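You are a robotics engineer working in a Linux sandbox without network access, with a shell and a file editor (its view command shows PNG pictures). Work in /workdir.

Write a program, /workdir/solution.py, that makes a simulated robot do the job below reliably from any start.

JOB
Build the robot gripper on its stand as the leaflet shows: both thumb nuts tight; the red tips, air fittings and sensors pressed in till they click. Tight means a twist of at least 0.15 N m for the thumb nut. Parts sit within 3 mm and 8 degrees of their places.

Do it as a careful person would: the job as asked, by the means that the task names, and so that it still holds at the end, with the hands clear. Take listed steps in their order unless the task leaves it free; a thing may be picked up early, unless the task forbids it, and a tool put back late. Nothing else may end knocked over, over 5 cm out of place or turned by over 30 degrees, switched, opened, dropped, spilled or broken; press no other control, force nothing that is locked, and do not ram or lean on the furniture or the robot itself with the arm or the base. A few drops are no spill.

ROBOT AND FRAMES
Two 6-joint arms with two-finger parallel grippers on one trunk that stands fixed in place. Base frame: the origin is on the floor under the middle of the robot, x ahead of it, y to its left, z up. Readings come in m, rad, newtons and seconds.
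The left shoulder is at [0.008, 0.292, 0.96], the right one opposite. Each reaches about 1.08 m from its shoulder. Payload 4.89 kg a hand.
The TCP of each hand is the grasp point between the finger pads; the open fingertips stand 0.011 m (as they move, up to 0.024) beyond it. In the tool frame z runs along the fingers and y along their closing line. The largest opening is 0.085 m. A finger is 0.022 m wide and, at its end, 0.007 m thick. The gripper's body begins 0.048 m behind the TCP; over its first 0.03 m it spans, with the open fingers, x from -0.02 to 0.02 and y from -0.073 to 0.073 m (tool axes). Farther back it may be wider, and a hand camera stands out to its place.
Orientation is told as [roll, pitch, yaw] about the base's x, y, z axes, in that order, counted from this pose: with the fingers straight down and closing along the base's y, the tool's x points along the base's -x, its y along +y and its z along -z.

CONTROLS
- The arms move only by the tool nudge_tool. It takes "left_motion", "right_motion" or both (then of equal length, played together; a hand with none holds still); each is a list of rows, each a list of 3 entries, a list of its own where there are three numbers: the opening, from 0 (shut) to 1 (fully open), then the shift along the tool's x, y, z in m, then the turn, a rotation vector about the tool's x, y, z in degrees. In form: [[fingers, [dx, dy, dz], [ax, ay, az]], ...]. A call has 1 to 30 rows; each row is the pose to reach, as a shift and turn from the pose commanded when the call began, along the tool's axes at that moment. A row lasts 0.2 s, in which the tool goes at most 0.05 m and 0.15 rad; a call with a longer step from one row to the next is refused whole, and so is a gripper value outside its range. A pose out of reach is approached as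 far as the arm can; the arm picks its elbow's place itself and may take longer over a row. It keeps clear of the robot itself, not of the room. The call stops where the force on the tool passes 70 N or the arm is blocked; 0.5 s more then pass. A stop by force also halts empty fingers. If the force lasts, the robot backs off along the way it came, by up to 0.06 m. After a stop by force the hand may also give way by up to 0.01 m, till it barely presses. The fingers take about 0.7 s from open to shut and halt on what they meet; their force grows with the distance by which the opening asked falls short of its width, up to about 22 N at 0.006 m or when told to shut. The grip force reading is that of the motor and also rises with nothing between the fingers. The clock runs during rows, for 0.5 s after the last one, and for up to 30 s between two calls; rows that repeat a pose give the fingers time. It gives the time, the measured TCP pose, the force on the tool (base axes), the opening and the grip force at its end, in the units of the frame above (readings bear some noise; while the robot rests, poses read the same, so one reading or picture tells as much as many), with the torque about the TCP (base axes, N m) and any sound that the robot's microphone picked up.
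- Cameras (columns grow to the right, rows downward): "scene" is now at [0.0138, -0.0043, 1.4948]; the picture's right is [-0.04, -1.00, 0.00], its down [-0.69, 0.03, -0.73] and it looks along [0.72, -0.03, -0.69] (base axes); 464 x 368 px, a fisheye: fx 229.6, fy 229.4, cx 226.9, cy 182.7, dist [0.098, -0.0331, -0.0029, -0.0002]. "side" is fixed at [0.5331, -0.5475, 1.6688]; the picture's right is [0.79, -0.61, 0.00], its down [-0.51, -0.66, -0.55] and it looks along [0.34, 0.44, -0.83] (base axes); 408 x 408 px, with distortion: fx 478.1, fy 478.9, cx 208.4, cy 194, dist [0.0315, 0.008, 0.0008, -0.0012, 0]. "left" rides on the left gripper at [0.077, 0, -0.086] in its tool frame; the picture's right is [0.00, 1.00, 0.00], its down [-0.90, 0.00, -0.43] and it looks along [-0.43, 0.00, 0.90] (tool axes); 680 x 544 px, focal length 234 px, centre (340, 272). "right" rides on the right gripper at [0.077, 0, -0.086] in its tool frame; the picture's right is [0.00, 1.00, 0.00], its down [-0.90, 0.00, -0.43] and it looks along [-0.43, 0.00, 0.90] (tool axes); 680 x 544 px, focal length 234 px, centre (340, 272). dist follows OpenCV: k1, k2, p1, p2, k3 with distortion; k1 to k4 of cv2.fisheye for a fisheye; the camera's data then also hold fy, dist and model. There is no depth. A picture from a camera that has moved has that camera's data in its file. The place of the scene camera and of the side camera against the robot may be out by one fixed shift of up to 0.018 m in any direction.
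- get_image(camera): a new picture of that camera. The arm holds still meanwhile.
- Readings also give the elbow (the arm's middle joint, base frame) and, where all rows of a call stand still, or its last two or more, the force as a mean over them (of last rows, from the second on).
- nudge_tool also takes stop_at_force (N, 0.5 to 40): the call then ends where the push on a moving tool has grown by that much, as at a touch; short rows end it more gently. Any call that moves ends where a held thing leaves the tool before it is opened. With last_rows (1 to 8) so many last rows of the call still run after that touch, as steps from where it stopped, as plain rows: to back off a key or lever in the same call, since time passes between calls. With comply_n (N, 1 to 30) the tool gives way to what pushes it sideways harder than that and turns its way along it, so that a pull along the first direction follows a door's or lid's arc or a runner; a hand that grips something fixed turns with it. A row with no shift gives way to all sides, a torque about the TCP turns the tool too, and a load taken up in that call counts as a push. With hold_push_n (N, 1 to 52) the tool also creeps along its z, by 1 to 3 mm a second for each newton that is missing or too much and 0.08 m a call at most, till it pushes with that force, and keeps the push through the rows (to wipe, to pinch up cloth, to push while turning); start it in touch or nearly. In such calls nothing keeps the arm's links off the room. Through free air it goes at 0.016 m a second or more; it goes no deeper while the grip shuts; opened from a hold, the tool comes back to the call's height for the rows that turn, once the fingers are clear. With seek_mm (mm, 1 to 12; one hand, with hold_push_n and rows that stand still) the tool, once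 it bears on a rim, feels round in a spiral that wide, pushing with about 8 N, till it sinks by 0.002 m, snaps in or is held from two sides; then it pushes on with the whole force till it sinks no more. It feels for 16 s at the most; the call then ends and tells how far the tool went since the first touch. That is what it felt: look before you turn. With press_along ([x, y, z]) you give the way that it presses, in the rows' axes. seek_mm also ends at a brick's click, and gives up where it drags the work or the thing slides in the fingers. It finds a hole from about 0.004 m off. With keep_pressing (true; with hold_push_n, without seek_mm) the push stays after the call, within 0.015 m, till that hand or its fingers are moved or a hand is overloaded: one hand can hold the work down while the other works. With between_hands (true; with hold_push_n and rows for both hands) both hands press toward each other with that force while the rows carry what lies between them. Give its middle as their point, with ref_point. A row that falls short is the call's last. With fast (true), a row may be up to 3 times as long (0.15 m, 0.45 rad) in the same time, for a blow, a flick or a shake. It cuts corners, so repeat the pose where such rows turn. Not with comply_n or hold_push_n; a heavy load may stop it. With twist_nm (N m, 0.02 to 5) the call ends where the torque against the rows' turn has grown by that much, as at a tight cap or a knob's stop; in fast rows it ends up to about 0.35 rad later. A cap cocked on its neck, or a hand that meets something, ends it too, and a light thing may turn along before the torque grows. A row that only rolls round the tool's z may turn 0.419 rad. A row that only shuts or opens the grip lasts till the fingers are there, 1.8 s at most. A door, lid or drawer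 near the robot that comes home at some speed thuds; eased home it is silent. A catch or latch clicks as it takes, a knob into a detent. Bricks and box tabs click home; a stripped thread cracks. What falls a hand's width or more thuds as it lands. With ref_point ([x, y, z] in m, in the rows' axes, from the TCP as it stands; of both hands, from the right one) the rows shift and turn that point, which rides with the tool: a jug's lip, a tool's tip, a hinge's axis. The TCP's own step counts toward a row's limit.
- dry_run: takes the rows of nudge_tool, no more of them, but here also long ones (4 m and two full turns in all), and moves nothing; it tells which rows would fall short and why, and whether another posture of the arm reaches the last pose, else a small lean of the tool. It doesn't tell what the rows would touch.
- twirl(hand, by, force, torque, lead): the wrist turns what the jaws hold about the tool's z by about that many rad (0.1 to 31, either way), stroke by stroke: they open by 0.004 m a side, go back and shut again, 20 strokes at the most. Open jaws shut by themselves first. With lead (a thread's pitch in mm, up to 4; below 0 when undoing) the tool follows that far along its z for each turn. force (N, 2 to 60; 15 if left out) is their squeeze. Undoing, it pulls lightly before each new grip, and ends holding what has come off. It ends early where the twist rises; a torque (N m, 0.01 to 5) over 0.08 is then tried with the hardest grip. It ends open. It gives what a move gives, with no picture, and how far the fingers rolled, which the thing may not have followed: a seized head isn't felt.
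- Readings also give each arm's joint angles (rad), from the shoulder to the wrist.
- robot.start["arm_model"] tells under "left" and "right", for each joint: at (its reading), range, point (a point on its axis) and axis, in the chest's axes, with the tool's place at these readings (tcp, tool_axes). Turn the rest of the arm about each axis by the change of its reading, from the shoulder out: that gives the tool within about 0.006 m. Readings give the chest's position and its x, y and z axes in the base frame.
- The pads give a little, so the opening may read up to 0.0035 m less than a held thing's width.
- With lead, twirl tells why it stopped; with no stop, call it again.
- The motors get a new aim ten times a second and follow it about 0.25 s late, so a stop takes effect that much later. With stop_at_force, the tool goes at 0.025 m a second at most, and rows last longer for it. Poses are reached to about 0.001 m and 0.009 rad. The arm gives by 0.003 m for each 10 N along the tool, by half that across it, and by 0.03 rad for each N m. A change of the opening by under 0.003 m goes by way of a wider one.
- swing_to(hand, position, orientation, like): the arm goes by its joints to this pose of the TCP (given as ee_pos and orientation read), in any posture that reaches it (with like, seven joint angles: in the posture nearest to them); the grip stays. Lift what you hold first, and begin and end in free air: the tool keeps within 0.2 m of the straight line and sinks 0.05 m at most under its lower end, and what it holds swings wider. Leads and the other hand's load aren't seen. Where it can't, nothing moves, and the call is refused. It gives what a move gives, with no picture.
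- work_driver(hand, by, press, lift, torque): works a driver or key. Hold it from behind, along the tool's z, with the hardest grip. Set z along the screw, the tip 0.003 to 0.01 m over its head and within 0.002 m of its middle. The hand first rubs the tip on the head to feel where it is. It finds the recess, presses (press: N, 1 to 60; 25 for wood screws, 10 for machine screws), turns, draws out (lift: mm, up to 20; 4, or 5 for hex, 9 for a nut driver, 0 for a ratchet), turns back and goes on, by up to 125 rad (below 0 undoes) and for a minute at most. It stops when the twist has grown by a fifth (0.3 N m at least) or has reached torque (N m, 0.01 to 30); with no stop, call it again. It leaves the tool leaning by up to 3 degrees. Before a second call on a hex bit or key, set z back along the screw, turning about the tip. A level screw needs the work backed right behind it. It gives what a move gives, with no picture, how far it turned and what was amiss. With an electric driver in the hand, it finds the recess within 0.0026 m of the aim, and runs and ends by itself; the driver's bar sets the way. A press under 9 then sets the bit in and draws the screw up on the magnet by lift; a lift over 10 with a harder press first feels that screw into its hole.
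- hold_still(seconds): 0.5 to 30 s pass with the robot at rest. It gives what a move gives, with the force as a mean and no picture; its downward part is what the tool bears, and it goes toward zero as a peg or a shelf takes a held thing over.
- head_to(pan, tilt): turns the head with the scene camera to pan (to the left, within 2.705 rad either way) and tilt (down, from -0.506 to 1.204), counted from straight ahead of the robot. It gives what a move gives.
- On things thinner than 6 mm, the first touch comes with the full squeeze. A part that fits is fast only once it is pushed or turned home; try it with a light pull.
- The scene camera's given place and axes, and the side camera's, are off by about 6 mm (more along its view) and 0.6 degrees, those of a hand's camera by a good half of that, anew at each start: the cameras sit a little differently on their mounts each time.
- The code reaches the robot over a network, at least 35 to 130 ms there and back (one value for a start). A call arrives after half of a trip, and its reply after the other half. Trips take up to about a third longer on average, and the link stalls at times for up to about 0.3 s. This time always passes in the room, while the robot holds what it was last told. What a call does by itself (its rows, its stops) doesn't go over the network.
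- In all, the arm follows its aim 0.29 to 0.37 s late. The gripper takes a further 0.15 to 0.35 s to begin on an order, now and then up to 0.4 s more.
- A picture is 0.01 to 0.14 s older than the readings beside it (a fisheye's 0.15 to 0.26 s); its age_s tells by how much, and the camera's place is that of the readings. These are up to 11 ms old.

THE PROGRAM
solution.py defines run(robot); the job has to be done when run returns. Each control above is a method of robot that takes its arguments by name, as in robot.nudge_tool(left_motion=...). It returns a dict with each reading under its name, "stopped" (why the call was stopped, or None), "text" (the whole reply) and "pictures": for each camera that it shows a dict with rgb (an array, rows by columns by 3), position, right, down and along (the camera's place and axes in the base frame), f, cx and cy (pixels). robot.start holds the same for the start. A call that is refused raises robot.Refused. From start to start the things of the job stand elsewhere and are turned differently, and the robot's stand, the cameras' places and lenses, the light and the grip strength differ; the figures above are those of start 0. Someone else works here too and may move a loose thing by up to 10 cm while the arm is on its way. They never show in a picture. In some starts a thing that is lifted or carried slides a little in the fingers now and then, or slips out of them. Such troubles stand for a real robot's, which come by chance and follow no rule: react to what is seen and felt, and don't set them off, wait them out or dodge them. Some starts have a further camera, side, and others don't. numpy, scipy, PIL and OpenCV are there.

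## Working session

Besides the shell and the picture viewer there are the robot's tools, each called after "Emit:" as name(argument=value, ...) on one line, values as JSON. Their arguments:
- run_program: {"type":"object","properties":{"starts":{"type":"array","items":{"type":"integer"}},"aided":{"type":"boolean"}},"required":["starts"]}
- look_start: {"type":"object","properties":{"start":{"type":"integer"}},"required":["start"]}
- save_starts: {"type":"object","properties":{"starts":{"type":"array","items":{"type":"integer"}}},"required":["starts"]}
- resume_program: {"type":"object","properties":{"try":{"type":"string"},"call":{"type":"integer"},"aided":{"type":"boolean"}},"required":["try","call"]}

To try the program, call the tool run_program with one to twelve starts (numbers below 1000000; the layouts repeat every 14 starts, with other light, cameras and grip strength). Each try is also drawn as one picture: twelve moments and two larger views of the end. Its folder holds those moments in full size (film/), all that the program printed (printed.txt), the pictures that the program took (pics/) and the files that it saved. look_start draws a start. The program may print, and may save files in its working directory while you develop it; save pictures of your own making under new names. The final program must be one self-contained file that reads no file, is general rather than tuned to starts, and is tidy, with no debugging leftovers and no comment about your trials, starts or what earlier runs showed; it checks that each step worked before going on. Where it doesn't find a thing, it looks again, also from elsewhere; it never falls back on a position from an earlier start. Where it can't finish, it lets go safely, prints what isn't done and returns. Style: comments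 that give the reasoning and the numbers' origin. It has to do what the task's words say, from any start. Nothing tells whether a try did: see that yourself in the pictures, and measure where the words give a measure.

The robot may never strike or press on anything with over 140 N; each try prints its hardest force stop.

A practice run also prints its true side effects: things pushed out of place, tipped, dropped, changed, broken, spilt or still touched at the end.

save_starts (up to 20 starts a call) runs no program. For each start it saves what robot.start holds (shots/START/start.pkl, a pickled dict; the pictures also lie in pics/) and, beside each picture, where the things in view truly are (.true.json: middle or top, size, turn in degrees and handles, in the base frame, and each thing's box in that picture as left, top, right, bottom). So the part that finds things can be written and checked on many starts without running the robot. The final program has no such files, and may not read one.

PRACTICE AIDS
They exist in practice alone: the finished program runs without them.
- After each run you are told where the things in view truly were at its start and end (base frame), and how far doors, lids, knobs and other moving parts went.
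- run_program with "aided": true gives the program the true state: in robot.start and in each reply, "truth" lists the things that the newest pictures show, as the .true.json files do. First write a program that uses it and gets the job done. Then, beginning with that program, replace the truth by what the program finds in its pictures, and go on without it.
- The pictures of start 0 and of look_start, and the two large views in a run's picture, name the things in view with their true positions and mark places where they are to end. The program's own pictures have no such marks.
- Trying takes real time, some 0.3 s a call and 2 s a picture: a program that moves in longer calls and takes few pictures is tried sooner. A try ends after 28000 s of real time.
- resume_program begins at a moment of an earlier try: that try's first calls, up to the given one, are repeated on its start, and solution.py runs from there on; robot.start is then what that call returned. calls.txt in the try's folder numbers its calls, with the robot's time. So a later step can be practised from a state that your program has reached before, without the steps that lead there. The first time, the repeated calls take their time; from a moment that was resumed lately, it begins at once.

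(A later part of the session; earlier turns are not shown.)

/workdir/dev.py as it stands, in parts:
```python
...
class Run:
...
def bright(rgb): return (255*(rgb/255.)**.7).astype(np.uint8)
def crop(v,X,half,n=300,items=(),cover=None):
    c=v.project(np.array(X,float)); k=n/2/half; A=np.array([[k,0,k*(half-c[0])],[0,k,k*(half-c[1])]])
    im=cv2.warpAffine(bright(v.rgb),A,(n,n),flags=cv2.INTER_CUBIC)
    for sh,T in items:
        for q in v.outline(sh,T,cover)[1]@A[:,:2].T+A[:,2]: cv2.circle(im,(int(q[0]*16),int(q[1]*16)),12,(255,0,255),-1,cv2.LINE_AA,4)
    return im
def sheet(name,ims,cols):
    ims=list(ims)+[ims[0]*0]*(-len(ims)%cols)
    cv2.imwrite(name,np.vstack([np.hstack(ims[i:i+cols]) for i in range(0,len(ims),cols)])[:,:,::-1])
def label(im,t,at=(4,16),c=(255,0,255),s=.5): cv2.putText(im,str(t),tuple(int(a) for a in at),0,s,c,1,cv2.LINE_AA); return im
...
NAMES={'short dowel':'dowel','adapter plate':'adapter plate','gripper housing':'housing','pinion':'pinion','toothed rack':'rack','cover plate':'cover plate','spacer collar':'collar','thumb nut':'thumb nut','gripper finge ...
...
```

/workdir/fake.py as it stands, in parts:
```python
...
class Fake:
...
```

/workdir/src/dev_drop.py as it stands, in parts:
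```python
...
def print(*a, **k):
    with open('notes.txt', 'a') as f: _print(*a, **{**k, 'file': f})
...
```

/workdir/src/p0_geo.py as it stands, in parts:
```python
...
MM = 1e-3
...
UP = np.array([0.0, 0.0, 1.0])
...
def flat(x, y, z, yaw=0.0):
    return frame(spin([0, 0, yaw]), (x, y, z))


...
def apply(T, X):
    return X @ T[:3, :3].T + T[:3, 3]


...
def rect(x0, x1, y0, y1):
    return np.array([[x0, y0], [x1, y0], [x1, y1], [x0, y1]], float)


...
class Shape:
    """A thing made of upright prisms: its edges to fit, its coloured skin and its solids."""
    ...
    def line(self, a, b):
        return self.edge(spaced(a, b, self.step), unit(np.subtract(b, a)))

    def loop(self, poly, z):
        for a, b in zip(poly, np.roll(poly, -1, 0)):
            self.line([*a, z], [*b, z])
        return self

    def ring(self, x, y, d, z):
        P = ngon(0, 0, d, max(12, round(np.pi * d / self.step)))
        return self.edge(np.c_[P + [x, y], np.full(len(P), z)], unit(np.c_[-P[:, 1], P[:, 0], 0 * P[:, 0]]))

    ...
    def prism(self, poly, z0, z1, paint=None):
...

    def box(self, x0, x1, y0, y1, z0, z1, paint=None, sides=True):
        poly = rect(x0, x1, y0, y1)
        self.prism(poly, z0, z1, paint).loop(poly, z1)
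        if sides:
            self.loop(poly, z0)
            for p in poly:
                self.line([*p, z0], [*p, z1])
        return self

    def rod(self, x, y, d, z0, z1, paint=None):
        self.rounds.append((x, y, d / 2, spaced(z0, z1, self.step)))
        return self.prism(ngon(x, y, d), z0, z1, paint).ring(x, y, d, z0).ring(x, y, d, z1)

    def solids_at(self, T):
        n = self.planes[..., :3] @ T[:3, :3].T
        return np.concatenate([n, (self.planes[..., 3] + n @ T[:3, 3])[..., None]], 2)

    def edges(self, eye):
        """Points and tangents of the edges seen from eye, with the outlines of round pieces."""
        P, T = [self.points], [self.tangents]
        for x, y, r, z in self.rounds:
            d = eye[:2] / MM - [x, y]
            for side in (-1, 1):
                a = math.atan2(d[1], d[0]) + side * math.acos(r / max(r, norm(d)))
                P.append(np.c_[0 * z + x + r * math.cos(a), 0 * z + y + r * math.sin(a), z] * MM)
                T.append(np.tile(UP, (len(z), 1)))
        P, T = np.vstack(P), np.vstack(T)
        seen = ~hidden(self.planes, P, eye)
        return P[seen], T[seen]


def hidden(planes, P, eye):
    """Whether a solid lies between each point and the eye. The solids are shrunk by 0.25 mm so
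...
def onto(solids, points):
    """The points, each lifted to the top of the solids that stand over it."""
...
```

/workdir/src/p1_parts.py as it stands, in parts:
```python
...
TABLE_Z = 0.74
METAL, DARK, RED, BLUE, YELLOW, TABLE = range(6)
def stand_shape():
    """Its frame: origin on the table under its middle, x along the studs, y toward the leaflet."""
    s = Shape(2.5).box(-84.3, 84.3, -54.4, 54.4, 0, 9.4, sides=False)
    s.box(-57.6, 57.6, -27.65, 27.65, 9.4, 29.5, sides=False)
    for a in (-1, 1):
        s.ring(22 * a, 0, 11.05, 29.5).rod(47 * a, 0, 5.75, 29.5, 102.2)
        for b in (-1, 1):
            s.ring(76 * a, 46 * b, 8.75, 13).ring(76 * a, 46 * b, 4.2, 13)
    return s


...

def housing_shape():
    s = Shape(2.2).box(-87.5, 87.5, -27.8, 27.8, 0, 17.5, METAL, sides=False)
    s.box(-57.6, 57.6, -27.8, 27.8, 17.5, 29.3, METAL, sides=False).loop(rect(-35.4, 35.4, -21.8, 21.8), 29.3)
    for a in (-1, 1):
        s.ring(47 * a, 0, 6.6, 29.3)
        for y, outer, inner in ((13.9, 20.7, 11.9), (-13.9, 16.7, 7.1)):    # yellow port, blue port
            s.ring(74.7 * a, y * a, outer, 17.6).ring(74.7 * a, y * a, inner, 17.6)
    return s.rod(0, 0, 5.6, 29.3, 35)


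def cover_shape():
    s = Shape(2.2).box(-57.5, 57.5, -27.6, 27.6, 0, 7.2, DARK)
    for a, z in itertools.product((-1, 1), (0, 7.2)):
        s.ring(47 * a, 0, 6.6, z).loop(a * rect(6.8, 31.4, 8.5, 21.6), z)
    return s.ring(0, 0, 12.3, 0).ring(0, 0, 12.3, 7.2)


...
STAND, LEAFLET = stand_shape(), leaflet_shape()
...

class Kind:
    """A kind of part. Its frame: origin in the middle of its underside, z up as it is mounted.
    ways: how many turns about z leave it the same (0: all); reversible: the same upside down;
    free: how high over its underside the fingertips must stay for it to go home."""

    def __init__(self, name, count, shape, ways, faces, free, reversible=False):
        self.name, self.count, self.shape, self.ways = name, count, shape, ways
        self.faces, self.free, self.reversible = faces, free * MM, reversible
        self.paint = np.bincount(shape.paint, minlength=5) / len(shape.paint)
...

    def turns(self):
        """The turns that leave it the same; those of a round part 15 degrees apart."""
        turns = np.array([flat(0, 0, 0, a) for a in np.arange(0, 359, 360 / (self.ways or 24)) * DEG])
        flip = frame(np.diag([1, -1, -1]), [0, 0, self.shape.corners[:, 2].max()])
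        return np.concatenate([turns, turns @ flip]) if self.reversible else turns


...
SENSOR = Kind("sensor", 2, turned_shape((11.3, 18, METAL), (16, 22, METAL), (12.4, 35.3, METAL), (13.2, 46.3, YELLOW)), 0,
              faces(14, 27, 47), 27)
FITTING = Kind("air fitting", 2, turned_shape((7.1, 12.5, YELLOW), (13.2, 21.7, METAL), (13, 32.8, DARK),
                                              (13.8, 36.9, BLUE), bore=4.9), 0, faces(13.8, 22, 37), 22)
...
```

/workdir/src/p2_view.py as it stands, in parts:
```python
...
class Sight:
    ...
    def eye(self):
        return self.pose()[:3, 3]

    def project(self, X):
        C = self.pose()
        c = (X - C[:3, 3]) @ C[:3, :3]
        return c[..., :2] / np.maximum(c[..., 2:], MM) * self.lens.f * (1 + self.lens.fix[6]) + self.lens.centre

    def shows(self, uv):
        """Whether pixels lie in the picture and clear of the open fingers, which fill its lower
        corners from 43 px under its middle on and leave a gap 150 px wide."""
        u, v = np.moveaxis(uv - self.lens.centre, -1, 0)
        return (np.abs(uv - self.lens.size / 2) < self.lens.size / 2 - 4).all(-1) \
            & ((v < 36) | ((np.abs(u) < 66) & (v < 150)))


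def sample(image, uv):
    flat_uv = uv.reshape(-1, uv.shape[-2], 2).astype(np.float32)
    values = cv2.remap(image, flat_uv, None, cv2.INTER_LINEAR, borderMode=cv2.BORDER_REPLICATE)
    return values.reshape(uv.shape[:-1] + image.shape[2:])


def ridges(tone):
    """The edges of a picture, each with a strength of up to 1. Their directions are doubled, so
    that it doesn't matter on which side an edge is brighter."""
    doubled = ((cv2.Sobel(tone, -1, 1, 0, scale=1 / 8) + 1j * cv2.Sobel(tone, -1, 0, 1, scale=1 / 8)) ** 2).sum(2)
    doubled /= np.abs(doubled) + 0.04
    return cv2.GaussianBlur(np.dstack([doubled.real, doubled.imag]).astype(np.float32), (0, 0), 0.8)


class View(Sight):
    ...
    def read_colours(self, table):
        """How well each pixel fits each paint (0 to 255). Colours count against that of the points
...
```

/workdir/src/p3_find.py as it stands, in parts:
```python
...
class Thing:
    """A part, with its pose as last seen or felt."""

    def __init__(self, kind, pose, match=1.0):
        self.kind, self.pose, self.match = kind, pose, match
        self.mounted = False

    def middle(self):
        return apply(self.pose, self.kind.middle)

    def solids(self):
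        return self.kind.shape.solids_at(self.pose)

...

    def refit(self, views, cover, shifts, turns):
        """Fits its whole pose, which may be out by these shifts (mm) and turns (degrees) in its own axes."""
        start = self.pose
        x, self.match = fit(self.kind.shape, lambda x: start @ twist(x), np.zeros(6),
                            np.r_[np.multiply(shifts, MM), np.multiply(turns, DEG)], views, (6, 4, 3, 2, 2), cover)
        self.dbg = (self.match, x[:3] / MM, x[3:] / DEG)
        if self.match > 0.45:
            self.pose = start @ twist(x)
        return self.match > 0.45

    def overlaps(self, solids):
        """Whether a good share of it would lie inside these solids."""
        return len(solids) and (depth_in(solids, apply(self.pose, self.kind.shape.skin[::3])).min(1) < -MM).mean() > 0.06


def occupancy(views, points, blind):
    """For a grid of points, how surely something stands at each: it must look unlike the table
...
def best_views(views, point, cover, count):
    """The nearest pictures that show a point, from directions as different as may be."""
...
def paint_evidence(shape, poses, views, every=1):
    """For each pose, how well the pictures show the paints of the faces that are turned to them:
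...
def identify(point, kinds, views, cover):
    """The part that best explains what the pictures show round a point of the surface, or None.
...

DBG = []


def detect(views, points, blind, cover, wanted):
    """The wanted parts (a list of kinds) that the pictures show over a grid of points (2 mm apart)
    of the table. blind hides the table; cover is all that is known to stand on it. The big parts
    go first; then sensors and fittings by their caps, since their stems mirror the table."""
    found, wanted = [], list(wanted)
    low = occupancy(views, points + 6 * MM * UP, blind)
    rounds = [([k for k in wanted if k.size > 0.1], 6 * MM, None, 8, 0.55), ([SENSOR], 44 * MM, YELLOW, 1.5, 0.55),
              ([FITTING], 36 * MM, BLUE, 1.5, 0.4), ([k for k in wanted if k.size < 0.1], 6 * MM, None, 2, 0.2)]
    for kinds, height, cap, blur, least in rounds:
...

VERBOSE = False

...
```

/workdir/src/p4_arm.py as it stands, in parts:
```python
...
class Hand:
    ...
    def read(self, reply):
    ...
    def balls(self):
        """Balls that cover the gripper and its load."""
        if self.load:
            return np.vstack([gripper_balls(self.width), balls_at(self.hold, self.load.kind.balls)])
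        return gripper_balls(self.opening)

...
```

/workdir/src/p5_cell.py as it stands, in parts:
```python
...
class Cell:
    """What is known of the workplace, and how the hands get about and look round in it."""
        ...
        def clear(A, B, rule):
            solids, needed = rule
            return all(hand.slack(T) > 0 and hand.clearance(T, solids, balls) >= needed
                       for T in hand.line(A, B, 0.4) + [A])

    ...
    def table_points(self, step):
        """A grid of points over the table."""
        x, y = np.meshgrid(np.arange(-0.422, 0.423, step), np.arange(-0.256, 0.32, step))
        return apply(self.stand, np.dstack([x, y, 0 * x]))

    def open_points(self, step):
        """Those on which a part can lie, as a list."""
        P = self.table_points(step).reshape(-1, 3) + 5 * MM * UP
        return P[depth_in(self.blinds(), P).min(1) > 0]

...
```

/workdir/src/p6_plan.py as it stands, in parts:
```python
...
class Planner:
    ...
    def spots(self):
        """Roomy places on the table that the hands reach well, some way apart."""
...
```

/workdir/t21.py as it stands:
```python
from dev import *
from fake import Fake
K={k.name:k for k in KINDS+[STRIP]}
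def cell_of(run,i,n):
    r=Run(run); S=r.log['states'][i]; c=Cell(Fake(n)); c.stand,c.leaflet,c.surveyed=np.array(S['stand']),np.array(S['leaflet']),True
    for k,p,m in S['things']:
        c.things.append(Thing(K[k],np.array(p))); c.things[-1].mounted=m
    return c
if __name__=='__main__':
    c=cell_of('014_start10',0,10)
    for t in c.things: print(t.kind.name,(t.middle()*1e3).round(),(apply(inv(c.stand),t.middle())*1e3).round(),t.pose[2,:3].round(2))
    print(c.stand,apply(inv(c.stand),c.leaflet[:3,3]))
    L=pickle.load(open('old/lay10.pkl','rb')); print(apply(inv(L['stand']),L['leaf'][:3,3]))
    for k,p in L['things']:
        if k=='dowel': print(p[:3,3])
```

```bash
cd /workdir && for n in 1 7; do grep -A26 "#### step 10" runs/017_start$n/notes.txt | grep "twirl\|twist\|still\|open\|TROUB" | cut -c1-260 | head -16; echo; done; grep "dropped\|TROUB" runs/017_start[06]/notes.txt | cut -c1-150
```

```text
[267] twirl None [   0.1   -0.2   -0.9    6.2   -1.7 -150.6] 31.4 fingers rolled: 18.326 | strokes: 7
[270] twirl None [   0.2   -0.    -0.1    7.3   -2.3 -149.9] 31.4 fingers rolled: 18.326 | strokes: 7
[273] twirl the twist at the wrist rose to the torque asked for [ 0.2 -0.   2.7 -1.   0.  17.7] 31.4 fingers rolled: 0.489 | strokes: 2
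[277] twist stopped in row 15: the torque grew by the amount asked; the commanded pose is now the measured one [  0.5   0.9   0.6  -0.2   0.  -41. ] 20.8 [ 1.4 -1.   0.9] [-0.04 -0.02 -0.1 ] 
[278] still [ 0.    0.05 -0.02]
[279] open [-0.02 -0.01  0.  ]
[282] twirl the twist at the wrist rose to the torque asked for [ 0.2  0.2  2.5  0.1  0.1 -1.9] 31.8 fingers rolled: 0.0 | strokes: 2
[286] twist stopped in row 5: the torque grew by the amount asked; the commanded pose is now the measured one [  0.    0.2   0.    0.   -0.  -10.7] 20.8 [-0.5 -0.5  0. ] [-0.01  0.02 -0.12] 
[287] still [ 0.07  0.02 -0.05]
[288] open [ 0.   -0.01  0.02]
[291] twirl the twist at the wrist rose to the torque asked for [-0.9  0.1  2.7  0.1  0.  -1.8] 31.5 fingers rolled: 0.0 | strokes: 2
[295] twist stopped in row 5: the torque grew by the amount asked; the commanded pose is now the measured one [  0.5   0.3  -0.1  -0.    0.  -11.2] 20.9 [ 0.1 -0.4 -0.7] [-0.02  0.03 -0.1 ] 
[296] still [ 0.06 -0.01 -0.06]
[297] open [0.   0.01 0.02]
[300] twirl the twist at the wrist rose to the torque asked for [-0.3  0.2  1.9  0.1  0.  -1.5] 31.8 fingers rolled: 0.0 | strokes: 2
[304] twist stopped in row 5: the torque grew by the amount asked; the commanded pose is now the measured one [  0.3   0.2   0.    0.1   0.  -11.1] 20.8 [ 0.2  0.6 -0.2] [-0.04  0.01 -0.1 ] 

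[275] twirl None [   0.    -0.1    0.1    0.4    0.4 -149.4] 32.1 fingers rolled: 18.326 | strokes: 7
[278] twirl None [  -0.3   -0.1   -0.8    1.     0.3 -150.1] 32.1 fingers rolled: 18.326 | strokes: 7
[281] twirl the twist at the wrist rose to the torque asked for [ 0.2  0.1  2.9 -0.1  0.1  7. ] 32.1 fingers rolled: 0.681 | strokes: 2
[285] twist stopped in row 16: the torque grew by the amount asked; the commanded pose is now the measured one [  0.8   0.2  -0.3  -0.2   0.  -41.8] 20.6 [-0.5  0.4  1.3] [-0.01 -0.02 -0.11] 
[286] still [-0.15 -0.01  0.08]
[287] open [ 0.03 -0.02  0.06]
[290] twirl the twist at the wrist rose to the torque asked for [-0.2  0.   1.9 -0.2  0.  -0.9] 32.0 fingers rolled: 0.0 | strokes: 2
[294] twist stopped in row 5: the torque grew by the amount asked; the commanded pose is now the measured one [ 0.2 -0.1 -0.1 -0.2 -0.  -9.9] 20.7 [-1.   0.3 -0.3] [-0.02  0.   -0.13] 
[295] still [-0.11 -0.07  0.  ]
[296] open [0.03 0.   0.02]
[299] twirl the twist at the wrist rose to the torque asked for [-0.2  0.   1.9 -0.2  0.  -0.1] 32.1 fingers rolled: 0.0 | strokes: 2
[303] twist stopped in row 5: the torque grew by the amount asked; the commanded pose is now the measured one [  0.    0.   -0.2  -0.2  -0.  -10.3] 20.9 [-0.8  0.8  0.2] [ 0.02 -0.01 -0.1 ] 
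[304] still [-0.08 -0.09  0.01]
[305] open [ 0.04  0.02 -0.05]
[308] twirl the twist at the wrist rose to the torque asked for [-0.1  0.2  2.7 -0.2  0.  -0.7] 32.3 fingers rolled: 0.0 | strokes: 2
[312] twist stopped in row 5: the torque grew by the amount asked; the commanded pose is now the measured one [ -0.2  -0.6  -0.    0.    0.  -10.2] 20.6 [-1.3 -0.2  0.2] [ 0.01  0.   -0.09] 

runs/017_start0/notes.txt:[80] dropped dowel [859.56 -40.07 878.9 ]
runs/017_start0/notes.txt:[105] dropped dowel [819.06 -65.77 882.  ]
runs/017_start0/notes.txt:[132] dropped rack [824.79 -19.58 880.05]
runs/017_start0/notes.txt:[157] dropped finger [ 831.24 -106.66  886.71]
runs/017_start0/notes.txt:[184] dropped collar [897.48 -12.32 849.22]
runs/017_start0/notes.txt:[209] dropped pinion [858.98  30.66 877.61]
runs/017_start0/notes.txt:[236] dropped thumb nut [894.47 -67.89 876.06]
runs/017_start6/notes.txt:[155] dropped pinion [858.18  -0.5  877.13]
runs/017_start6/notes.txt:[186] dropped rack [842.58  14.66 881.03]
runs/017_start6/notes.txt:[213] dropped rack [811.95  60.85 866.55]
runs/017_start6/notes.txt:[215] TROUBLE collar the collar is no longer where it was
runs/017_start6/notes.txt:[220] TROUBLE collar the collar is no longer where it was
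runs/017_start6/notes.txt:[250] dropped finger [725.52  43.25 839.7 ]
runs/017_start6/notes.txt:[276] dropped thumb nut [857.12 -63.42 880.94]
runs/017_start6/notes.txt:[306] dropped cover plate [866.01  -1.34 873.01]
```

```bash
cd /workdir && python3 - <<'E'
def sub(f,a,b,c=1):
    s=open(f).read(); assert s.count(a)>=1,(f,a); open(f,'w').write(s.replace(a,b,c))
sub('src/p1_parts.py','''    def turns(self):''','''    @functools.cached_property
    def outlines(self):
        """For each of DIRECTIONS, 48 of the edge points that are seen from there, with their tangents."""
        seen = [np.hstack(self.shape.edges(self.middle + 0.25 * d)) for d in DIRECTIONS]
        return np.array([E[np.linspace(0, len(E) - 1, 48).astype(int)] for E in seen], np.float32)

    def turns(self):''')
sub('src/p1_parts.py','''class Kind:''','''DIRECTIONS = Rotation.random(300, 0).apply(UP)


class Kind:''')
sub('src/p3_find.py','''DBG = []
''','''def edge_evidence(kind, poses, views, fields):
    """For each pose, how well the part's edges lie along those of the fields, one for each picture."""
    R, t, total = poses[:, :3, :3].astype(np.float32), poses[:, None, :3, 3].astype(np.float32), 0
    for view, field in zip(views, fields):
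        outline = kind.outlines[((((view.eye() - t) @ R)[:, 0] - kind.middle) @ DIRECTIONS.T).argmax(1)]
        X = outline[..., :3] @ R.transpose(0, 2, 1) + t
        uv = view.project(X)
        u, v = np.moveaxis(view.project(X + MM * outline[..., 3:] @ R.transpose(0, 2, 1)) - uv, -1, 0)
        ridge = sample(field, uv)
        total = total + ((ridge[..., 0] * (v * v - u * u) - 2 * ridge[..., 1] * u * v) / (u * u + v * v + 0.02)).mean(1)
    return total / len(views)


def strange_edges(view, known, cover):
    """The picture's edges, less those of the known (shape, pose) and of the hand."""
    pixels = np.dstack(np.meshgrid(*map(np.arange, view.lens.size)))
    free = view.shows(pixels).astype(np.uint8)
    for shape, pose in known:
        for u, v in view.outline(shape, pose, cover)[1].round().astype(int):
            cv2.circle(free, (u, v), 2, 0, -1)
    return view.ridges * free[..., None]


def hunt(kind, views, fields, ground, spots, cover, tries=60000):
    """A part that lies in any way on anything, or None. ground is a grid of points on top of all that
    is known; the part's middle is sought over spots. Poses are drawn by chance and let down onto
    the ground, the best of them improved by ever smaller steps, and the very best fitted."""
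    rng, step = np.random.default_rng(0), norm((ground[0, 1] - ground[0, 0])[:2])
    axes = np.array([ground[0, 1] - ground[0, 0], ground[1, 0] - ground[0, 0]])[:, :2].T / step ** 2
    heights, probes = ground[..., 2].astype(np.float32), kind.balls[:, :3] - kind.middle

    def let_down(R, middles, sink=0):
        P = probes @ R.transpose(0, 2, 1)
        z = (sample(heights, (P[..., :2] + middles[:, None, :2] - ground[0, 0, :2]) @ axes) - P[..., 2]).max(1)
        return np.c_[middles[:, :2], np.clip(middles[:, 2], z - sink, z + sink / 6)]

    def poses_of(R, middles):
        poses = np.tile(np.eye(4), (len(R), 1, 1))
        poses[:, :3, :3], poses[:, :3, 3] = R, middles - R @ kind.middle
        return poses

    def worth(R, middles, blur):
        soft, poses = [cv2.GaussianBlur(f, (0, 0), blur) * math.sqrt(1 + blur ** 2) for f in fields], poses_of(R, middles)
        return np.concatenate([edge_evidence(kind, T, views, soft) + PW * paint_evidence(kind.shape, T, views, len(kind.shape.skin) // 40 | 1)[0]
                               for T in np.array_split(poses, len(poses) // 5000 + 1)])

    def turned(R, spread):
        return Rotation.from_rotvec(rng.normal(size=(len(R), 3)) * spread).as_matrix() @ R

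    R = np.array(kind.rests)[rng.integers(len(kind.rests), size=tries), :3, :3]
    R = turned(turned(R, [0, 0, 9]), np.outer(rng.choice([0, 0.4], tries), [1, 1, 0]))
    middles = spots[rng.integers(len(spots), size=tries)]
    middles = np.concatenate([let_down(*part) for part in zip(np.array_split(R, 20), np.array_split(middles, 20))])
    score, radius = worth(R, middles, 2.5), kind.size / 2
    for count, shift, blur in ((400, 4, 2.5), (300, 3, 2), (200, 2.5, 1.5), (100, 2, 1.5), (60, 1.5, 1), (40, 1, 0.7), (30, 0.6, 0.5)):
        keep = np.argsort(-score)
        cells = np.c_[middles[keep] / (6 * MM), R[keep, 2] * 2, R[keep, 0, :2] * 1.5 * (kind.ways > 0)].round()
        keep = keep[np.sort(np.unique(cells, axis=0, return_index=True)[1])[:count]]      # no two alike
        scale = np.tile(np.r_[0, rng.uniform(0.3, 1.3, 39)], len(keep))[:, None] * shift * MM
        R = turned(np.repeat(R[keep], 40, 0), scale / radius)
        middles = let_down(R, np.repeat(middles[keep], 40, 0) + rng.normal(size=(len(R), 3)) * scale, 12 * MM)
        score = worth(R, middles, blur)
        best = score.reshape(-1, 40).argmax(1) + 40 * np.arange(len(keep))
        R, middles, score = R[best], middles[best], score[best]
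    out = []
    for i in np.argsort(-score)[:8]:
        thing = Thing(kind, poses_of(R[i:i + 1], middles[i:i + 1])[0])
        thing.refit(views, cover, (3, 3, 3), (8, 8, 8 if kind.ways else 1e-3), (3, 2, 2))
        out.append((score[i], thing, paint_evidence(kind.shape, thing.pose[None], views)[0][0], edge_evidence(kind, thing.pose[None], views, fields)[0]))
    return out


PW = 0.4
DBG = []
''')
sub('src/p3_find.py','def refit(self, views, cover, shifts, turns):','def refit(self, views, cover, shifts, turns, reaches=(6, 4, 3, 2, 2)):')
sub('src/p3_find.py','views, (6, 4, 3, 2, 2), cover)\n        self.dbg','views, reaches, cover)\n        self.dbg')
E
cat > t30.py <<'E'
import dev
from dev import *
from t21 import K
from fake import Fake
def cell_at(r,i,n):
    S=r.log['states'][i]; c=Cell(Fake(n)); c.stand,c.leaflet,c.surveyed=np.array(S['stand']),np.array(S['leaflet']),True
    for k,p,m in S['things']:
        c.things.append(Thing(K[k],np.array(p))); c.things[-1].mounted=m
    return c
def cases(run,n):
    r=Run(run)
    for d in r.log['drops']:
        c=cell_at(r,100+d['n'],n); V=[r[i] for i in range(*d['views'])]
        tr={(t['name'],tuple(t['centre'])):t for k in ('truth','truth2') for t in (d[k] or [])}.values()
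        tr=[np.array(t['centre']) for t in tr if d['kind'].endswith(NAMES[t['name']])]
        tr=[p for p in tr if all(norm(p-t.middle())>0.02 for t in c.things if t.kind.name==d['kind'])]
        yield r,d,c,V,tr
if __name__=='__main__':
  ims=[]
  for run,n in (('017_start0',0),('017_start6',6)):
    got=[]
    for r,d,c,V,tr in cases(run,n):
        c.things+=got; kind=K[d['kind']]; t0=time.time()
        table, blinds, grid = c.open_points(0.02) - 5 * MM * UP, c.blinds(), c.table_points(2 * MM)
        for v in V: v.read_colours(table[~hidden(blinds, table, v.eye()) & (norm(table - v.eye(), axis=1) < 0.45)])
        cover=c.solids()[2:]; known=[(STAND,c.stand),(LEAFLET,c.leaflet)]+[(t.kind.shape,t.pose) for t in c.things]
        F=[strange_edges(v,known,cover) for v in V]
        ground=onto(np.concatenate([STAND.solids_at(c.stand)]+[t.solids() for t in c.things]),grid)
        filled=occupancy(V,grid+6*MM*UP,LEAFLET.solids_at(c.leaflet))[0]
        m=(norm((grid-d['near'])[...,:2],axis=2)<0.14)&((filled>0.3)|(ground[...,2]>TABLE_Z+1e-3))
        t1=time.time(); out=hunt(kind,V,F,ground,ground[m],cover)
        print(run,d['n'],kind.name,'spots',m.sum(),'t',round(t1-t0),round(time.time()-t1),'truth',[(p*1e3).round() for p in tr])
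        for s,t,pe,ee in out[:3]: print('    ',round(s,2),(t.middle()*1e3).round(),t.pose[2,:3].round(2),'m',round(t.match,2),'p',round(pe,2),'e',round(ee,2))
        t=out[0][1]; ok=any(norm(t.middle()-p)<0.015 for p in tr)
        if ok: got.append(t)
        at=t.middle() if ok or not tr else tr[-1]
        B=sorted(V,key=lambda v:-v.shows(v.project(at))/norm(v.eye()-at))[:2]
        ims+=[label(crop(v,at,max(35,kind.size*600),220,[(kind.shape,t.pose)],cover),f"{n}.{d['n']}") for v in B]
  sheet('v/a.png',ims,6)
E
timeout 580 python3 t30.py
```

```text
017_start0 0 dowel spots 5656 t 2 12 truth [array([850., -59., 775.])]
     0.63 [850. -59. 775.] [-0.93  0.37 -0.  ] m 0.77 p 0.44 e 0.43
     0.62 [850. -59. 775.] [ 1.    0.04 -0.01] m 0.77 p 0.44 e 0.42
     0.62 [814.  -9. 750.] [ 0.99 -0.14  0.02] m 0.5 p 0.58 e 0.31Traceback (most recent call last):
  File "/workdir/t30.py", line 37, in <module>
    B=sorted(V,key=lambda v:-v.shows(v.project(at))/norm(v.eye()-at))[:2]
      ~~~~~~^^^^^^^^^^^^^^^^^^^^^^^^^^^^^^^^^^^^^^^^^^^^^^^^^^^^^^^^^
  File "/workdir/t30.py", line 37, in <lambda>
    B=sorted(V,key=lambda v:-v.shows(v.project(at))/norm(v.eye()-at))[:2]
                            ^^^^^^^^^^^^^^^^^^^^^^^
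TypeError: The numpy boolean negative, the `-` operator, is not supported, use the `~` operator or the logical_not function instead.
```

```bash
cd /workdir && sed -i 's/-v.shows(v.project(at))\/norm/-1.*v.shows(v.project(at))\/norm/' t30.py && timeout 580 python3 t30.py
```

```text
017_start0 0 dowel spots 5656 t 2 13 truth [array([850., -59., 775.])]
     0.63 [850. -59. 775.] [-0.93  0.37 -0.  ] m 0.77 p 0.44 e 0.43
     0.62 [850. -59. 775.] [ 1.    0.04 -0.01] m 0.77 p 0.44 e 0.42
     0.62 [814.  -9. 750.] [ 0.99 -0.14  0.02] m 0.5 p 0.58 e 0.31
017_start0 1 dowel spots 5092 t 2 12 truth [array([850., -59., 775.]), array([809., -88., 755.])]
     0.72 [814.  -9. 750.] [ 0.55 -0.79  0.29] m 0.61 p 0.58 e 0.38
     0.72 [812. -11. 752.] [ 0.97 -0.21  0.1 ] m 0.52 p 0.58 e 0.41
     0.71 [813. -14. 751.] [0.17 0.98 0.12] m 0.5 p 0.58 e 0.42
017_start0 2 rack spots 5714 t 2 11 truth [array([732.,  83., 770.])]
     0.63 [815. -32. 760.] [ 0.51  0.17 -0.84] m 0.5 p 0.43 e 0.42
     0.62 [815. -36. 760.] [ 0.41  0.16 -0.9 ] m 0.49 p 0.43 e 0.41
     0.62 [814. -25. 759.] [ 0.34 -0.16 -0.93] m 0.48 p 0.44 e 0.41
017_start0 3 finger spots 5372 t 2 12 truth [array([ 736., -318.,  750.])]
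     0.4 [811. -39. 755.] [-0.44  0.9   0.  ] m 0.41 p 0.42 e 0.22
     0.4 [809. -45. 757.] [-0.36  0.93 -0.02] m 0.34 p 0.39 e 0.22
     0.39 [828. -40. 769.] [ 0.77  0.3  -0.56] m 0.28 p 0.46 e 0.15
017_start0 4 collar spots 6266 t 2 12 truth [array([ 953., -145.,  747.])]
     0.82 [ 953. -145.  747.] [0.93 0.36 0.04] m 0.74 p 0.53 e 0.58
     0.81 [ 953. -145.  747.] [ 0.84 -0.54 -0.04] m 0.74 p 0.52 e 0.53
     0.81 [ 953. -145.  747.] [ 1.   -0.01  0.05] m 0.74 p 0.52 e 0.58
017_start0 5 pinion spots 7011 t 2 12 truth [array([881.,  35., 758.])]
     0.56 [879.  36. 758.] [ 0.81 -0.59  0.02] m 0.7 p 0.57 e 0.31
     0.56 [879.  35. 759.] [ 0.64 -0.77 -0.02] m 0.66 p 0.57 e 0.3
     0.49 [877.  35. 757.] [-0.4  -0.2  -0.89] m 0.55 p 0.45 e 0.23
017_start0 6 thumb nut spots 6499 t 2 11 truth [array([954., -73., 751.])]
     0.68 [955. -74. 750.] [-0.65  0.09  0.76] m 0.53 p 0.5 e 0.41
     0.67 [955. -73. 746.] [-0.53 -0.22  0.82] m 0.52 p 0.48 e 0.4
     0.67 [955. -74. 750.] [0.23 0.71 0.67] m 0.52 p 0.49 e 0.41
017_start6 0 pinion spots 6685 t 2 11 truth [array([866.,   7., 810.])]
     0.34 [864.   5. 813.] [-0.94  0.31  0.15] m 0.47 p 0.37 e 0.13
     0.33 [867.   6. 813.] [-0.32 -0.09 -0.94] m 0.5 p 0.4 e 0.11
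     0.33 [781.  55. 756.] [-0.11  0.88 -0.45] m 0.31 p 0.51 e 0.1
017_start6 1 rack spots 6432 t 2 11 truth [array([ 745., -345.,    6.])]
     0.6 [814.   9. 756.] [ 0.37  0.04 -0.93] m 0.41 p 0.51 e 0.35
     0.59 [813.  -4. 753.] [ 0.45  0.04 -0.89] m 0.55 p 0.53 e 0.31
     0.58 [813.  20. 755.] [ 0.42  0.04 -0.91] m 0.51 p 0.53 e 0.31
017_start6 2 rack spots 7377 t 2 11 truth [array([ 745., -345.,    6.]), array([711.,  60., 757.])]
     0.61 [707.  61. 751.] [0.   0.02 1.  ] m 0.77 p 0.38 e 0.43
     0.58 [813.   3. 757.] [ 0.37  0.43 -0.82] m 0.4 p 0.49 e 0.32
     0.55 [807.  12. 766.] [ 0.06  0.51 -0.86] m 0.44 p 0.38 e 0.37
017_start6 5 finger spots 5411 t 2 12 truth [array([683., -52., 757.])]
     0.67 [685. -43. 753.] [0.02 1.   0.  ] m 0.65 p 0.45 e 0.47
     0.61 [685. -44. 753.] [0.02 1.   0.01] m 0.65 p 0.45 e 0.47
     0.48 [686. -43. 752.] [ 0.   -0.96 -0.28] m 0.4 p 0.38 e 0.27
017_start6 6 thumb nut spots 6355 t 2 11 truth [array([862., -67., 811.])]
     0.77 [862. -66. 812.] [0.   0.01 1.  ] m 0.8 p 0.56 e 0.51
     0.75 [862. -66. 812.] [-0.01 -0.    1.  ] m 0.8 p 0.56 e 0.51
     0.62 [862. -66. 814.] [-0.16 -0.18 -0.97] m 0.39 p 0.55 e 0.38
017_start6 7 cover plate spots 7226 t 2 12 truth [array([927.,  -3., 784.])]
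     0.67 [926.  -3. 784.] [ 0.62 -0.17  0.76] m 0.7 p 0.55 e 0.47
     0.66 [926.  -3. 784.] [ 0.62 -0.17  0.77] m 0.7 p 0.55 e 0.47
     0.63 [926.  -3. 785.] [-0.62  0.17  0.77] m 0.7 p 0.55 e 0.42
```

View /workdir/v/a.png

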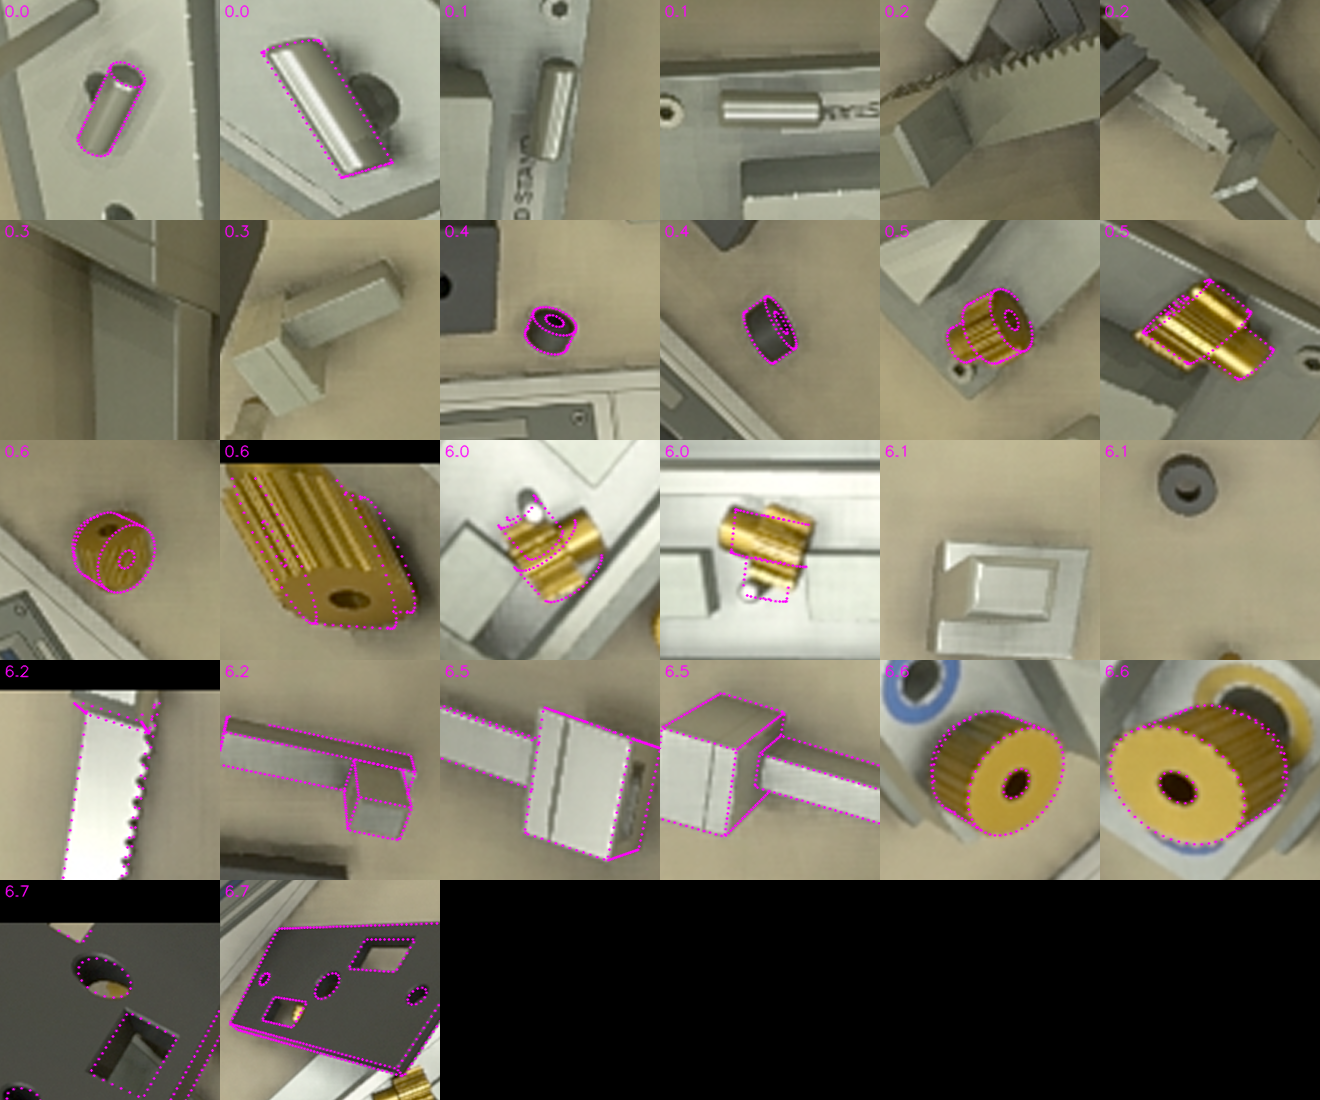

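```bash
cd /workdir && cat > t31.py <<'E'
from dev import *
r=Run('017_start6'); ims=[]
def ortho(v,T,z,x0,x1,y0,y1,res=.25):
    X,Y=np.meshgrid(np.arange(x0,x1,res),np.arange(y1,y0,-res)); im=sample(bright(v.rgb),v.project(apply(T,np.dstack([X,Y,0*X+z])*MM)))
    for x in range(x0,x1,10): im[:6,int((x-x0)/res)]=(255,0,255)
    for y in range(y0,y1,10): im[min(int((y1-y)/res),len(im)-1),:6]=(255,0,255)
    return im
V=best_views([r[i] for i in range(2,24)],apply(r.stand,np.array([0,-.04,.01])),LEAFLET.solids_at(r.log['leaflet']),2)
ims=[ortho(v,r.stand,10,-60,60,-60,-20) for v in V]
h=[np.array(p) for k,p,m in r.log['states'][-1]['things'] if k=='housing'][0]
V=best_views([r[i] for i in range(2,24)],h[:3,3],LEAFLET.solids_at(r.log['leaflet']),2)
ims2=[ortho(v,h,29.5,-60,60,-30,30) for v in V]
cv2.imwrite('v/a.png',np.vstack([np.hstack(ims),np.hstack(ims2)])[:,:,::-1])
E
python3 t31.py
```

```text
(no output)
```

View /workdir/v/a.png

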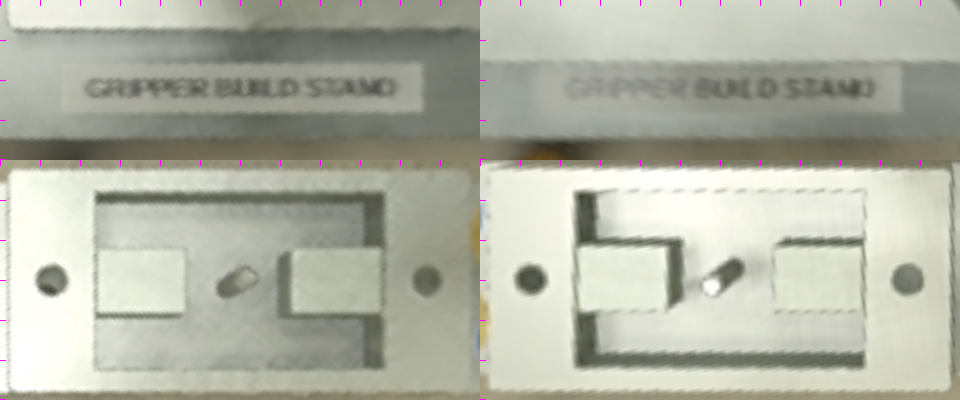

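```bash
cd /workdir && python3 - <<'E'
def sub(f,a,b,c=1):
    s=open(f).read(); assert s.count(a)>=1,(f,a); open(f,'w').write(s.replace(a,b,c))
def between(f,a,b,new):
    s=open(f).read(); i=s.index(a); j=s.index(b,i) if b else len(s); open(f,'w').write(s[:i]+new+s[j:])
between('src/p0_geo.py','    def box(','    def rod(','''    @functools.cached_property
    def faint(self):
        """Edges that show too seldom or too vaguely to be fitted."""
        return Shape(self.step)

    def walls(self, poly, z0, z1):
        for p in poly:
            self.line([*p, z0], [*p, z1])
        return self.loop(poly, z0)

    def box(self, x0, x1, y0, y1, z0, z1, paint=None, sides=True):
        poly = rect(x0, x1, y0, y1)
        (self if sides else self.faint).walls(poly, z0, z1)
        return self.prism(poly, z0, z1, paint).loop(poly, z1)

''')
sub('src/p1_parts.py','''    for a in (-1, 1):
        s.ring(22 * a, 0, 11.05, 29.5)''','''    s.faint.loop(rect(-45, 45, -48, -36), 10).loop(rect(-39, 39, -44.5, -39.5), 10)     # a label and its print
    for a in (-1, 1):
        s.ring(22 * a, 0, 11.05, 29.5)''')
between('src/p1_parts.py','def housing_shape','def cover_shape','''def housing_shape():
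    s = Shape(2.2).box(-87.5, 87.5, -27.8, 27.8, 0, 17.5, METAL, sides=False).rod(0, 0, 5.6, 17.5, 35)
    pocket = np.array([(35.4, -21.8), (35.4, -8.2), (13, -8.2), (13, 8.2), (35.4, 8.2), (35.4, 21.8)])
    for poly in (rect(-57.6, 57.6, -27.8, 27.8), np.vstack([pocket, -pocket])):
        s.loop(poly, 29.3).faint.walls(poly, 17.5, 29.3)
    for a in (-1, 1):
        for wall in ((-57.6, 57.6, 21.8, 27.8), (35.4, 57.6, -21.8, 21.8), (13, 35.4, -8.2, 8.2)):
            s.prism(a * rect(*wall), 17.5, 29.3, METAL)
        s.ring(47 * a, 0, 6.6, 29.3)
        for y, outer, inner in ((13.9, 20.7, 11.9), (-13.9, 16.7, 7.1)):    # yellow port, blue port
            s.ring(74.7 * a, y * a, outer, 17.6).ring(74.7 * a, y * a, inner, 17.6)
    return s


''')
between('src/p3_find.py','def strange_edges','PW = 0.4','''def strange_edges(view, kind, known, cover):
    """The picture's edges, less those of the known (shape, pose) and of the hand. For a coloured
    kind the rims of its colours count half: knurls and teeth have edges all over."""
    open_view = view.shows(np.dstack(np.meshgrid(*map(np.arange, view.lens.size)))).astype(np.uint8)[..., None]
    field = view.ridges * open_view
    for shape, pose in known:
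        for u, v in np.vstack([view.outline(s, pose, cover)[1] for s in (shape, shape.faint)]).round().astype(int):
            cv2.circle(field, (u, v), 2, (0, 0), -1)
    if kind.paint[METAL] > 0.1:
        return field
    colour = cv2.GaussianBlur(view.paints[..., kind.paint.argmax()].astype(np.float32) / 100, (0, 0), 0.8)
    return (field + ridges(np.dstack([colour, colour])) * open_view) / 2


def hunt(kind, views, fields, ground, spots, cover):
    """Likely poses of a part that lies in any way on anything, each as (worth, Thing). ground is a
    grid of points on top of all that is known; the part's middle is sought over spots. Poses are
    drawn by chance and let down onto the ground, the best ones improved in ever smaller steps."""
    rng, tries = np.random.default_rng(0), 4000 + 20 * len(spots)
    axes = inv(np.array([ground[0, 1] - ground[0, 0], ground[1, 0] - ground[0, 0]])[:, :2])
    heights, probes = ground[..., 2].astype(np.float32), kind.balls[:, :3] - kind.middle

    def turned(R, spread):
        return Rotation.from_rotvec(rng.normal(size=(len(R), 3)) * spread).as_matrix() @ R

    def let_down(R, middles, leeway):
        P = probes @ R.transpose(0, 2, 1)
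        z = (sample(heights, (P[..., :2] + middles[:, None, :2] - ground[0, 0, :2]) @ axes) - P[..., 2]).max(1)
        poses = np.tile(np.eye(4), (len(R), 1, 1))
        poses[:, :3, :3] = R
        poses[:, :3, 3] = np.c_[middles[:, :2], np.clip(middles[:, 2], z - leeway, z + leeway)] - R @ kind.middle
        return poses

    def rate(R, middles, leeway, blur):
        soft = [cv2.GaussianBlur(field, (0, 0), blur) * math.hypot(1, blur) for field in fields]
        lots = [let_down(R[i:i + 5000], middles[i:i + 5000], leeway) for i in range(0, len(R), 5000)]
        return np.concatenate(lots), np.concatenate([
            edge_evidence(kind, T, views, soft) + 0.4 * paint_evidence(kind.shape, T, views, len(kind.shape.skin) // 40 | 1)[0]
            for T in lots])

    R = turned(np.array(kind.rests)[rng.integers(len(kind.rests), size=tries), :3, :3], [0, 0, 9])
    R = turned(R, np.outer(rng.choice([0, 0.4], tries), [1, 1, 0]))       # half of them lean
    poses, scores = rate(R, spots[rng.integers(len(spots), size=tries)], 0, 2.5)
    for share, step, blur in ((1, 4, 2.5), (0.7, 3, 2), (0.5, 2.5, 1.5), (0.25, 2, 1.5), (0.15, 1.5, 1), (0.1, 1, 0.7), (0.05, 0.6, 0.5)):
        poses = poses[np.argsort(-scores)]
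        R, middles = poses[:, :3, :3], poses[:, :3, 3] + poses[:, :3, :3] @ kind.middle
        cells = np.c_[middles / (6 * MM), 2 * R[:, :, 2], 1.5 * R[:, :, 0] * (kind.ways > 0)].round()
        keep = np.sort(np.unique(cells, axis=0, return_index=True)[1])[:5 + int(share * tries / 200)]   # no two alike
        steps = np.tile(np.linspace(0, 1.4 * step * MM, 40), len(keep))[:, None]
        poses, scores = rate(turned(np.repeat(R[keep], 40, 0), steps / (kind.size / 2)),
                             np.repeat(middles[keep], 40, 0) + rng.normal(size=(len(steps), 3)) * steps, 2.5 * MM, blur)
        best = scores.reshape(-1, 40).argmax(1) + 40 * np.arange(len(keep))
        poses, scores = poses[best], scores[best]
    found = [(scores[i], Thing(kind, poses[i], sure=False)) for i in np.argsort(-scores)[:4]]
    for _, thing in found:
        thing.refit(views, cover, (2, 2, 2), (5, 5, 5 if kind.ways else 1e-3), (2, 2))
    return [(score + thing.match, thing) for score, thing in found]


''')
sub('src/p3_find.py','PW = 0.4\n','')
between('src/p3_find.py','    """A part, with its pose','    def middle','''    """A part, with its pose as last seen or felt. It isn't sure if it lies askew or on something else."""

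    def __init__(self, kind, pose, sure=True):
        self.kind, self.pose, self.sure = kind, pose, sure
        self.match, self.mounted = 1.0, False

''')
between('src/p3_find.py','def detect(','VERBOSE = False','''def detect(views, points, blind, known, wanted):
    """The wanted parts (a list of kinds) that the pictures show over a grid of points (2 mm apart)
    of the table. blind hides the table; known is all that is known to stand on it. The big parts
    go first; then sensors and fittings by their caps, since their stems mirror the table."""
    found, cover = [], known
    low = occupancy(views, points + 6 * MM * UP, blind)
    rounds = [([k for k in wanted if k.size > 0.1], 6 * MM, None, 8, 0.55), ([SENSOR], 44 * MM, YELLOW, 1.5, 0.55),
              ([FITTING], 36 * MM, BLUE, 1.5, 0.4), ([k for k in wanted if k.size < 0.1], 6 * MM, None, 2, 0.2)]

    def sought(kinds):      # a poor match may yet be bettered
        return [k for k in dict.fromkeys(kinds) if sum(t.kind is k and t.match > 0.58 for t in found) < wanted.count(k)]

    for kinds, height, cap, blur, least in rounds:
        if not sought(kinds):
            continue
        filled, paints = low if cap is None else occupancy(views, points + height * UP, blind)
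        filled = filled * (1 if cap is None else paints[..., cap])
        tried, fresh = np.zeros(filled.shape, bool), cover
        for _ in range(12 + 3 * len(kinds)):
            for solid, z in itertools.product(fresh, (2 * MM, 12 * MM, height)):
                filled[(points @ solid[:, :3].T + z * solid[:, 2] - solid[:, 3]).max(2) < 5 * MM] = 0
            peaks, fresh = cv2.GaussianBlur(filled, (0, 0), blur) * ~tried, []
            if not sought(kinds) or peaks.max() < least:
                break
            # From the peak to the middle of the blob round it.
            at = points[np.unravel_index(peaks.argmax(), peaks.shape)]
            tried |= norm(points - at, axis=2) < (4 + 4.5 * blur) * MM
            blobs = cv2.connectedComponents((peaks > 0.55 * peaks.max()).astype(np.uint8))[1]
            blob = (blobs == blobs.flat[peaks.argmax()]) & (norm(points - at, axis=2) < 25 * blur * MM)
            middle, seen = points[blob].mean(0), np.average(paints[blob], 0, filled[blob] + 1e-6)
            likely = [k for k in sought(kinds) if seen @ np.r_[k.paint > 0.08, 0] > 0.15]
            for seed in [middle] + [at] * int(norm(at - middle) > 4 * MM):
                near = best_views(views, seed, cover, 4)
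                DBG.clear()
                thing = identify(seed, likely, near, cover) if len(near) > 1 else None
                if VERBOSE: print(cap, seed, round(peaks.max(), 2), len(near), sorted(DBG, reverse=True)[:2])
                if thing:
                    thing.dbg += (round(float(peaks.max()), 2),)
                    # What was taken for a small part may turn out to be a piece of this one.
                    fresh = thing.solids()
                    found = [t for t in found if not t.overlaps(fresh)] + [thing]
                    for poorer in sorted((t for t in found if t.kind is thing.kind), key=lambda t: -t.match)[wanted.count(thing.kind):]:
                        found.remove(poorer)
                    cover = np.concatenate([known] + [t.solids() for t in found])
                    break
    return found


''')
sub('src/p0_geo.py','''        P, T = np.vstack(P), np.vstack(T)
        seen''','''        P, T = np.vstack(P), np.vstack(T)
        seen''')
E
python3 - <<'E'
s=open('/workdir/t30.py').read()
s=s.replace("F=[strange_edges(v,known,cover) for v in V]","F=[strange_edges(v,kind,known,cover) for v in V]")
s=s.replace("out=hunt(kind,V,F,ground,ground[m],cover)","out=sorted(hunt(kind,V,F,ground,ground[m][::2],cover),key=lambda o:-o[0])")
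s=s.replace("for s,t,pe,ee in out[:3]: print('    ',round(s,2),(t.middle()*1e3).round(),t.pose[2,:3].round(2),'m',round(t.match,2),'p',round(pe,2),'e',round(ee,2))","for s,t in out[:1]+[o for o in out if norm(o[1].middle()-out[0][1].middle())>.01][:1]: print('    ',round(s,2),(t.middle()*1e3).round(),t.pose[2,:3].round(2),'m',round(t.match,2))")
open('/workdir/t30.py','w').write(s)
E
(nohup python3 t13.py 0 1 2 3 5 6 7 8 9 10 11 13 > old/t13.out 2>&1 &) ; timeout 580 python3 t30.py
```

```text
017_start0 0 dowel spots 5656 t 3 12 truth [array([850., -59., 775.])]
     1.39 [850. -59. 775.] [1.   0.05 0.  ] m 0.77
     1.06 [987. -65. 752.] [ 0.87 -0.24  0.42] m 0.5
017_start0 1 dowel spots 5092 t 3 11 truth [array([850., -59., 775.]), array([809., -88., 755.])]
     1.17 [809. -88. 755.] [ 0.81 -0.59  0.01] m 0.61
017_start0 2 rack spots 5714 t 3 11 truth [array([732.,  83., 770.])]
     0.81 [821. -43. 781.] [ 0.17 -0.55 -0.82] m 0.33
017_start0 3 finger spots 5372 t 3 10 truth [array([ 736., -318.,  750.])]
     0.54 [863. -68. 784.] [-0.9  -0.21 -0.38] m 0.21
     0.53 [858. -41. 791.] [0.68 0.64 0.37] m 0.2
017_start0 4 collar spots 6266 t 3 12 truth [array([ 953., -145.,  747.])]
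     1.52 [ 953. -145.  747.] [ 0.88 -0.47  0.04] m 0.74
017_start0 5 pinion spots 7011 t 3 13 truth [array([881.,  35., 758.])]
     1.32 [879.  35. 759.] [ 0.64 -0.77 -0.02] m 0.67
017_start0 6 thumb nut spots 6499 t 4 12 truth [array([954., -73., 751.])]
     1.17 [955. -74. 749.] [-0.71 -0.11  0.69] m 0.52
017_start6 0 pinion spots 6685 t 3 12 truth [array([866.,   7., 810.])]
     1.05 [866.   6. 810.] [ 0.93 -0.36  0.01] m 0.64
017_start6 1 rack spots 6432 t 3 12 truth [array([ 745., -345.,    6.])]
     0.96 [983.  18. 762.] [ 0.58  0.39 -0.71] m 0.45
     0.96 [975.   4. 763.] [ 0.63  0.35 -0.7 ] m 0.44
017_start6 2 rack spots 7377 t 3 13 truth [array([ 745., -345.,    6.]), array([711.,  60., 757.])]
     1.34 [707.  61. 751.] [0.   0.02 1.  ] m 0.76
     0.85 [810.   8. 760.] [-0.02 -0.49  0.87] m 0.42
017_start6 5 finger spots 5411 t 3 10 truth [array([683., -52., 757.])]
     1.34 [685. -43. 753.] [0.02 1.   0.  ] m 0.66
017_start6 6 thumb nut spots 6355 t 3 11 truth [array([862., -67., 811.])]
     1.59 [862. -66. 812.] [0.01 0.01 1.  ] m 0.8
017_start6 7 cover plate spots 7226 t 3 14 truth [array([927.,  -3., 784.])]
     1.27 [926.  -3. 784.] [ 0.62 -0.16  0.77] m 0.67
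```

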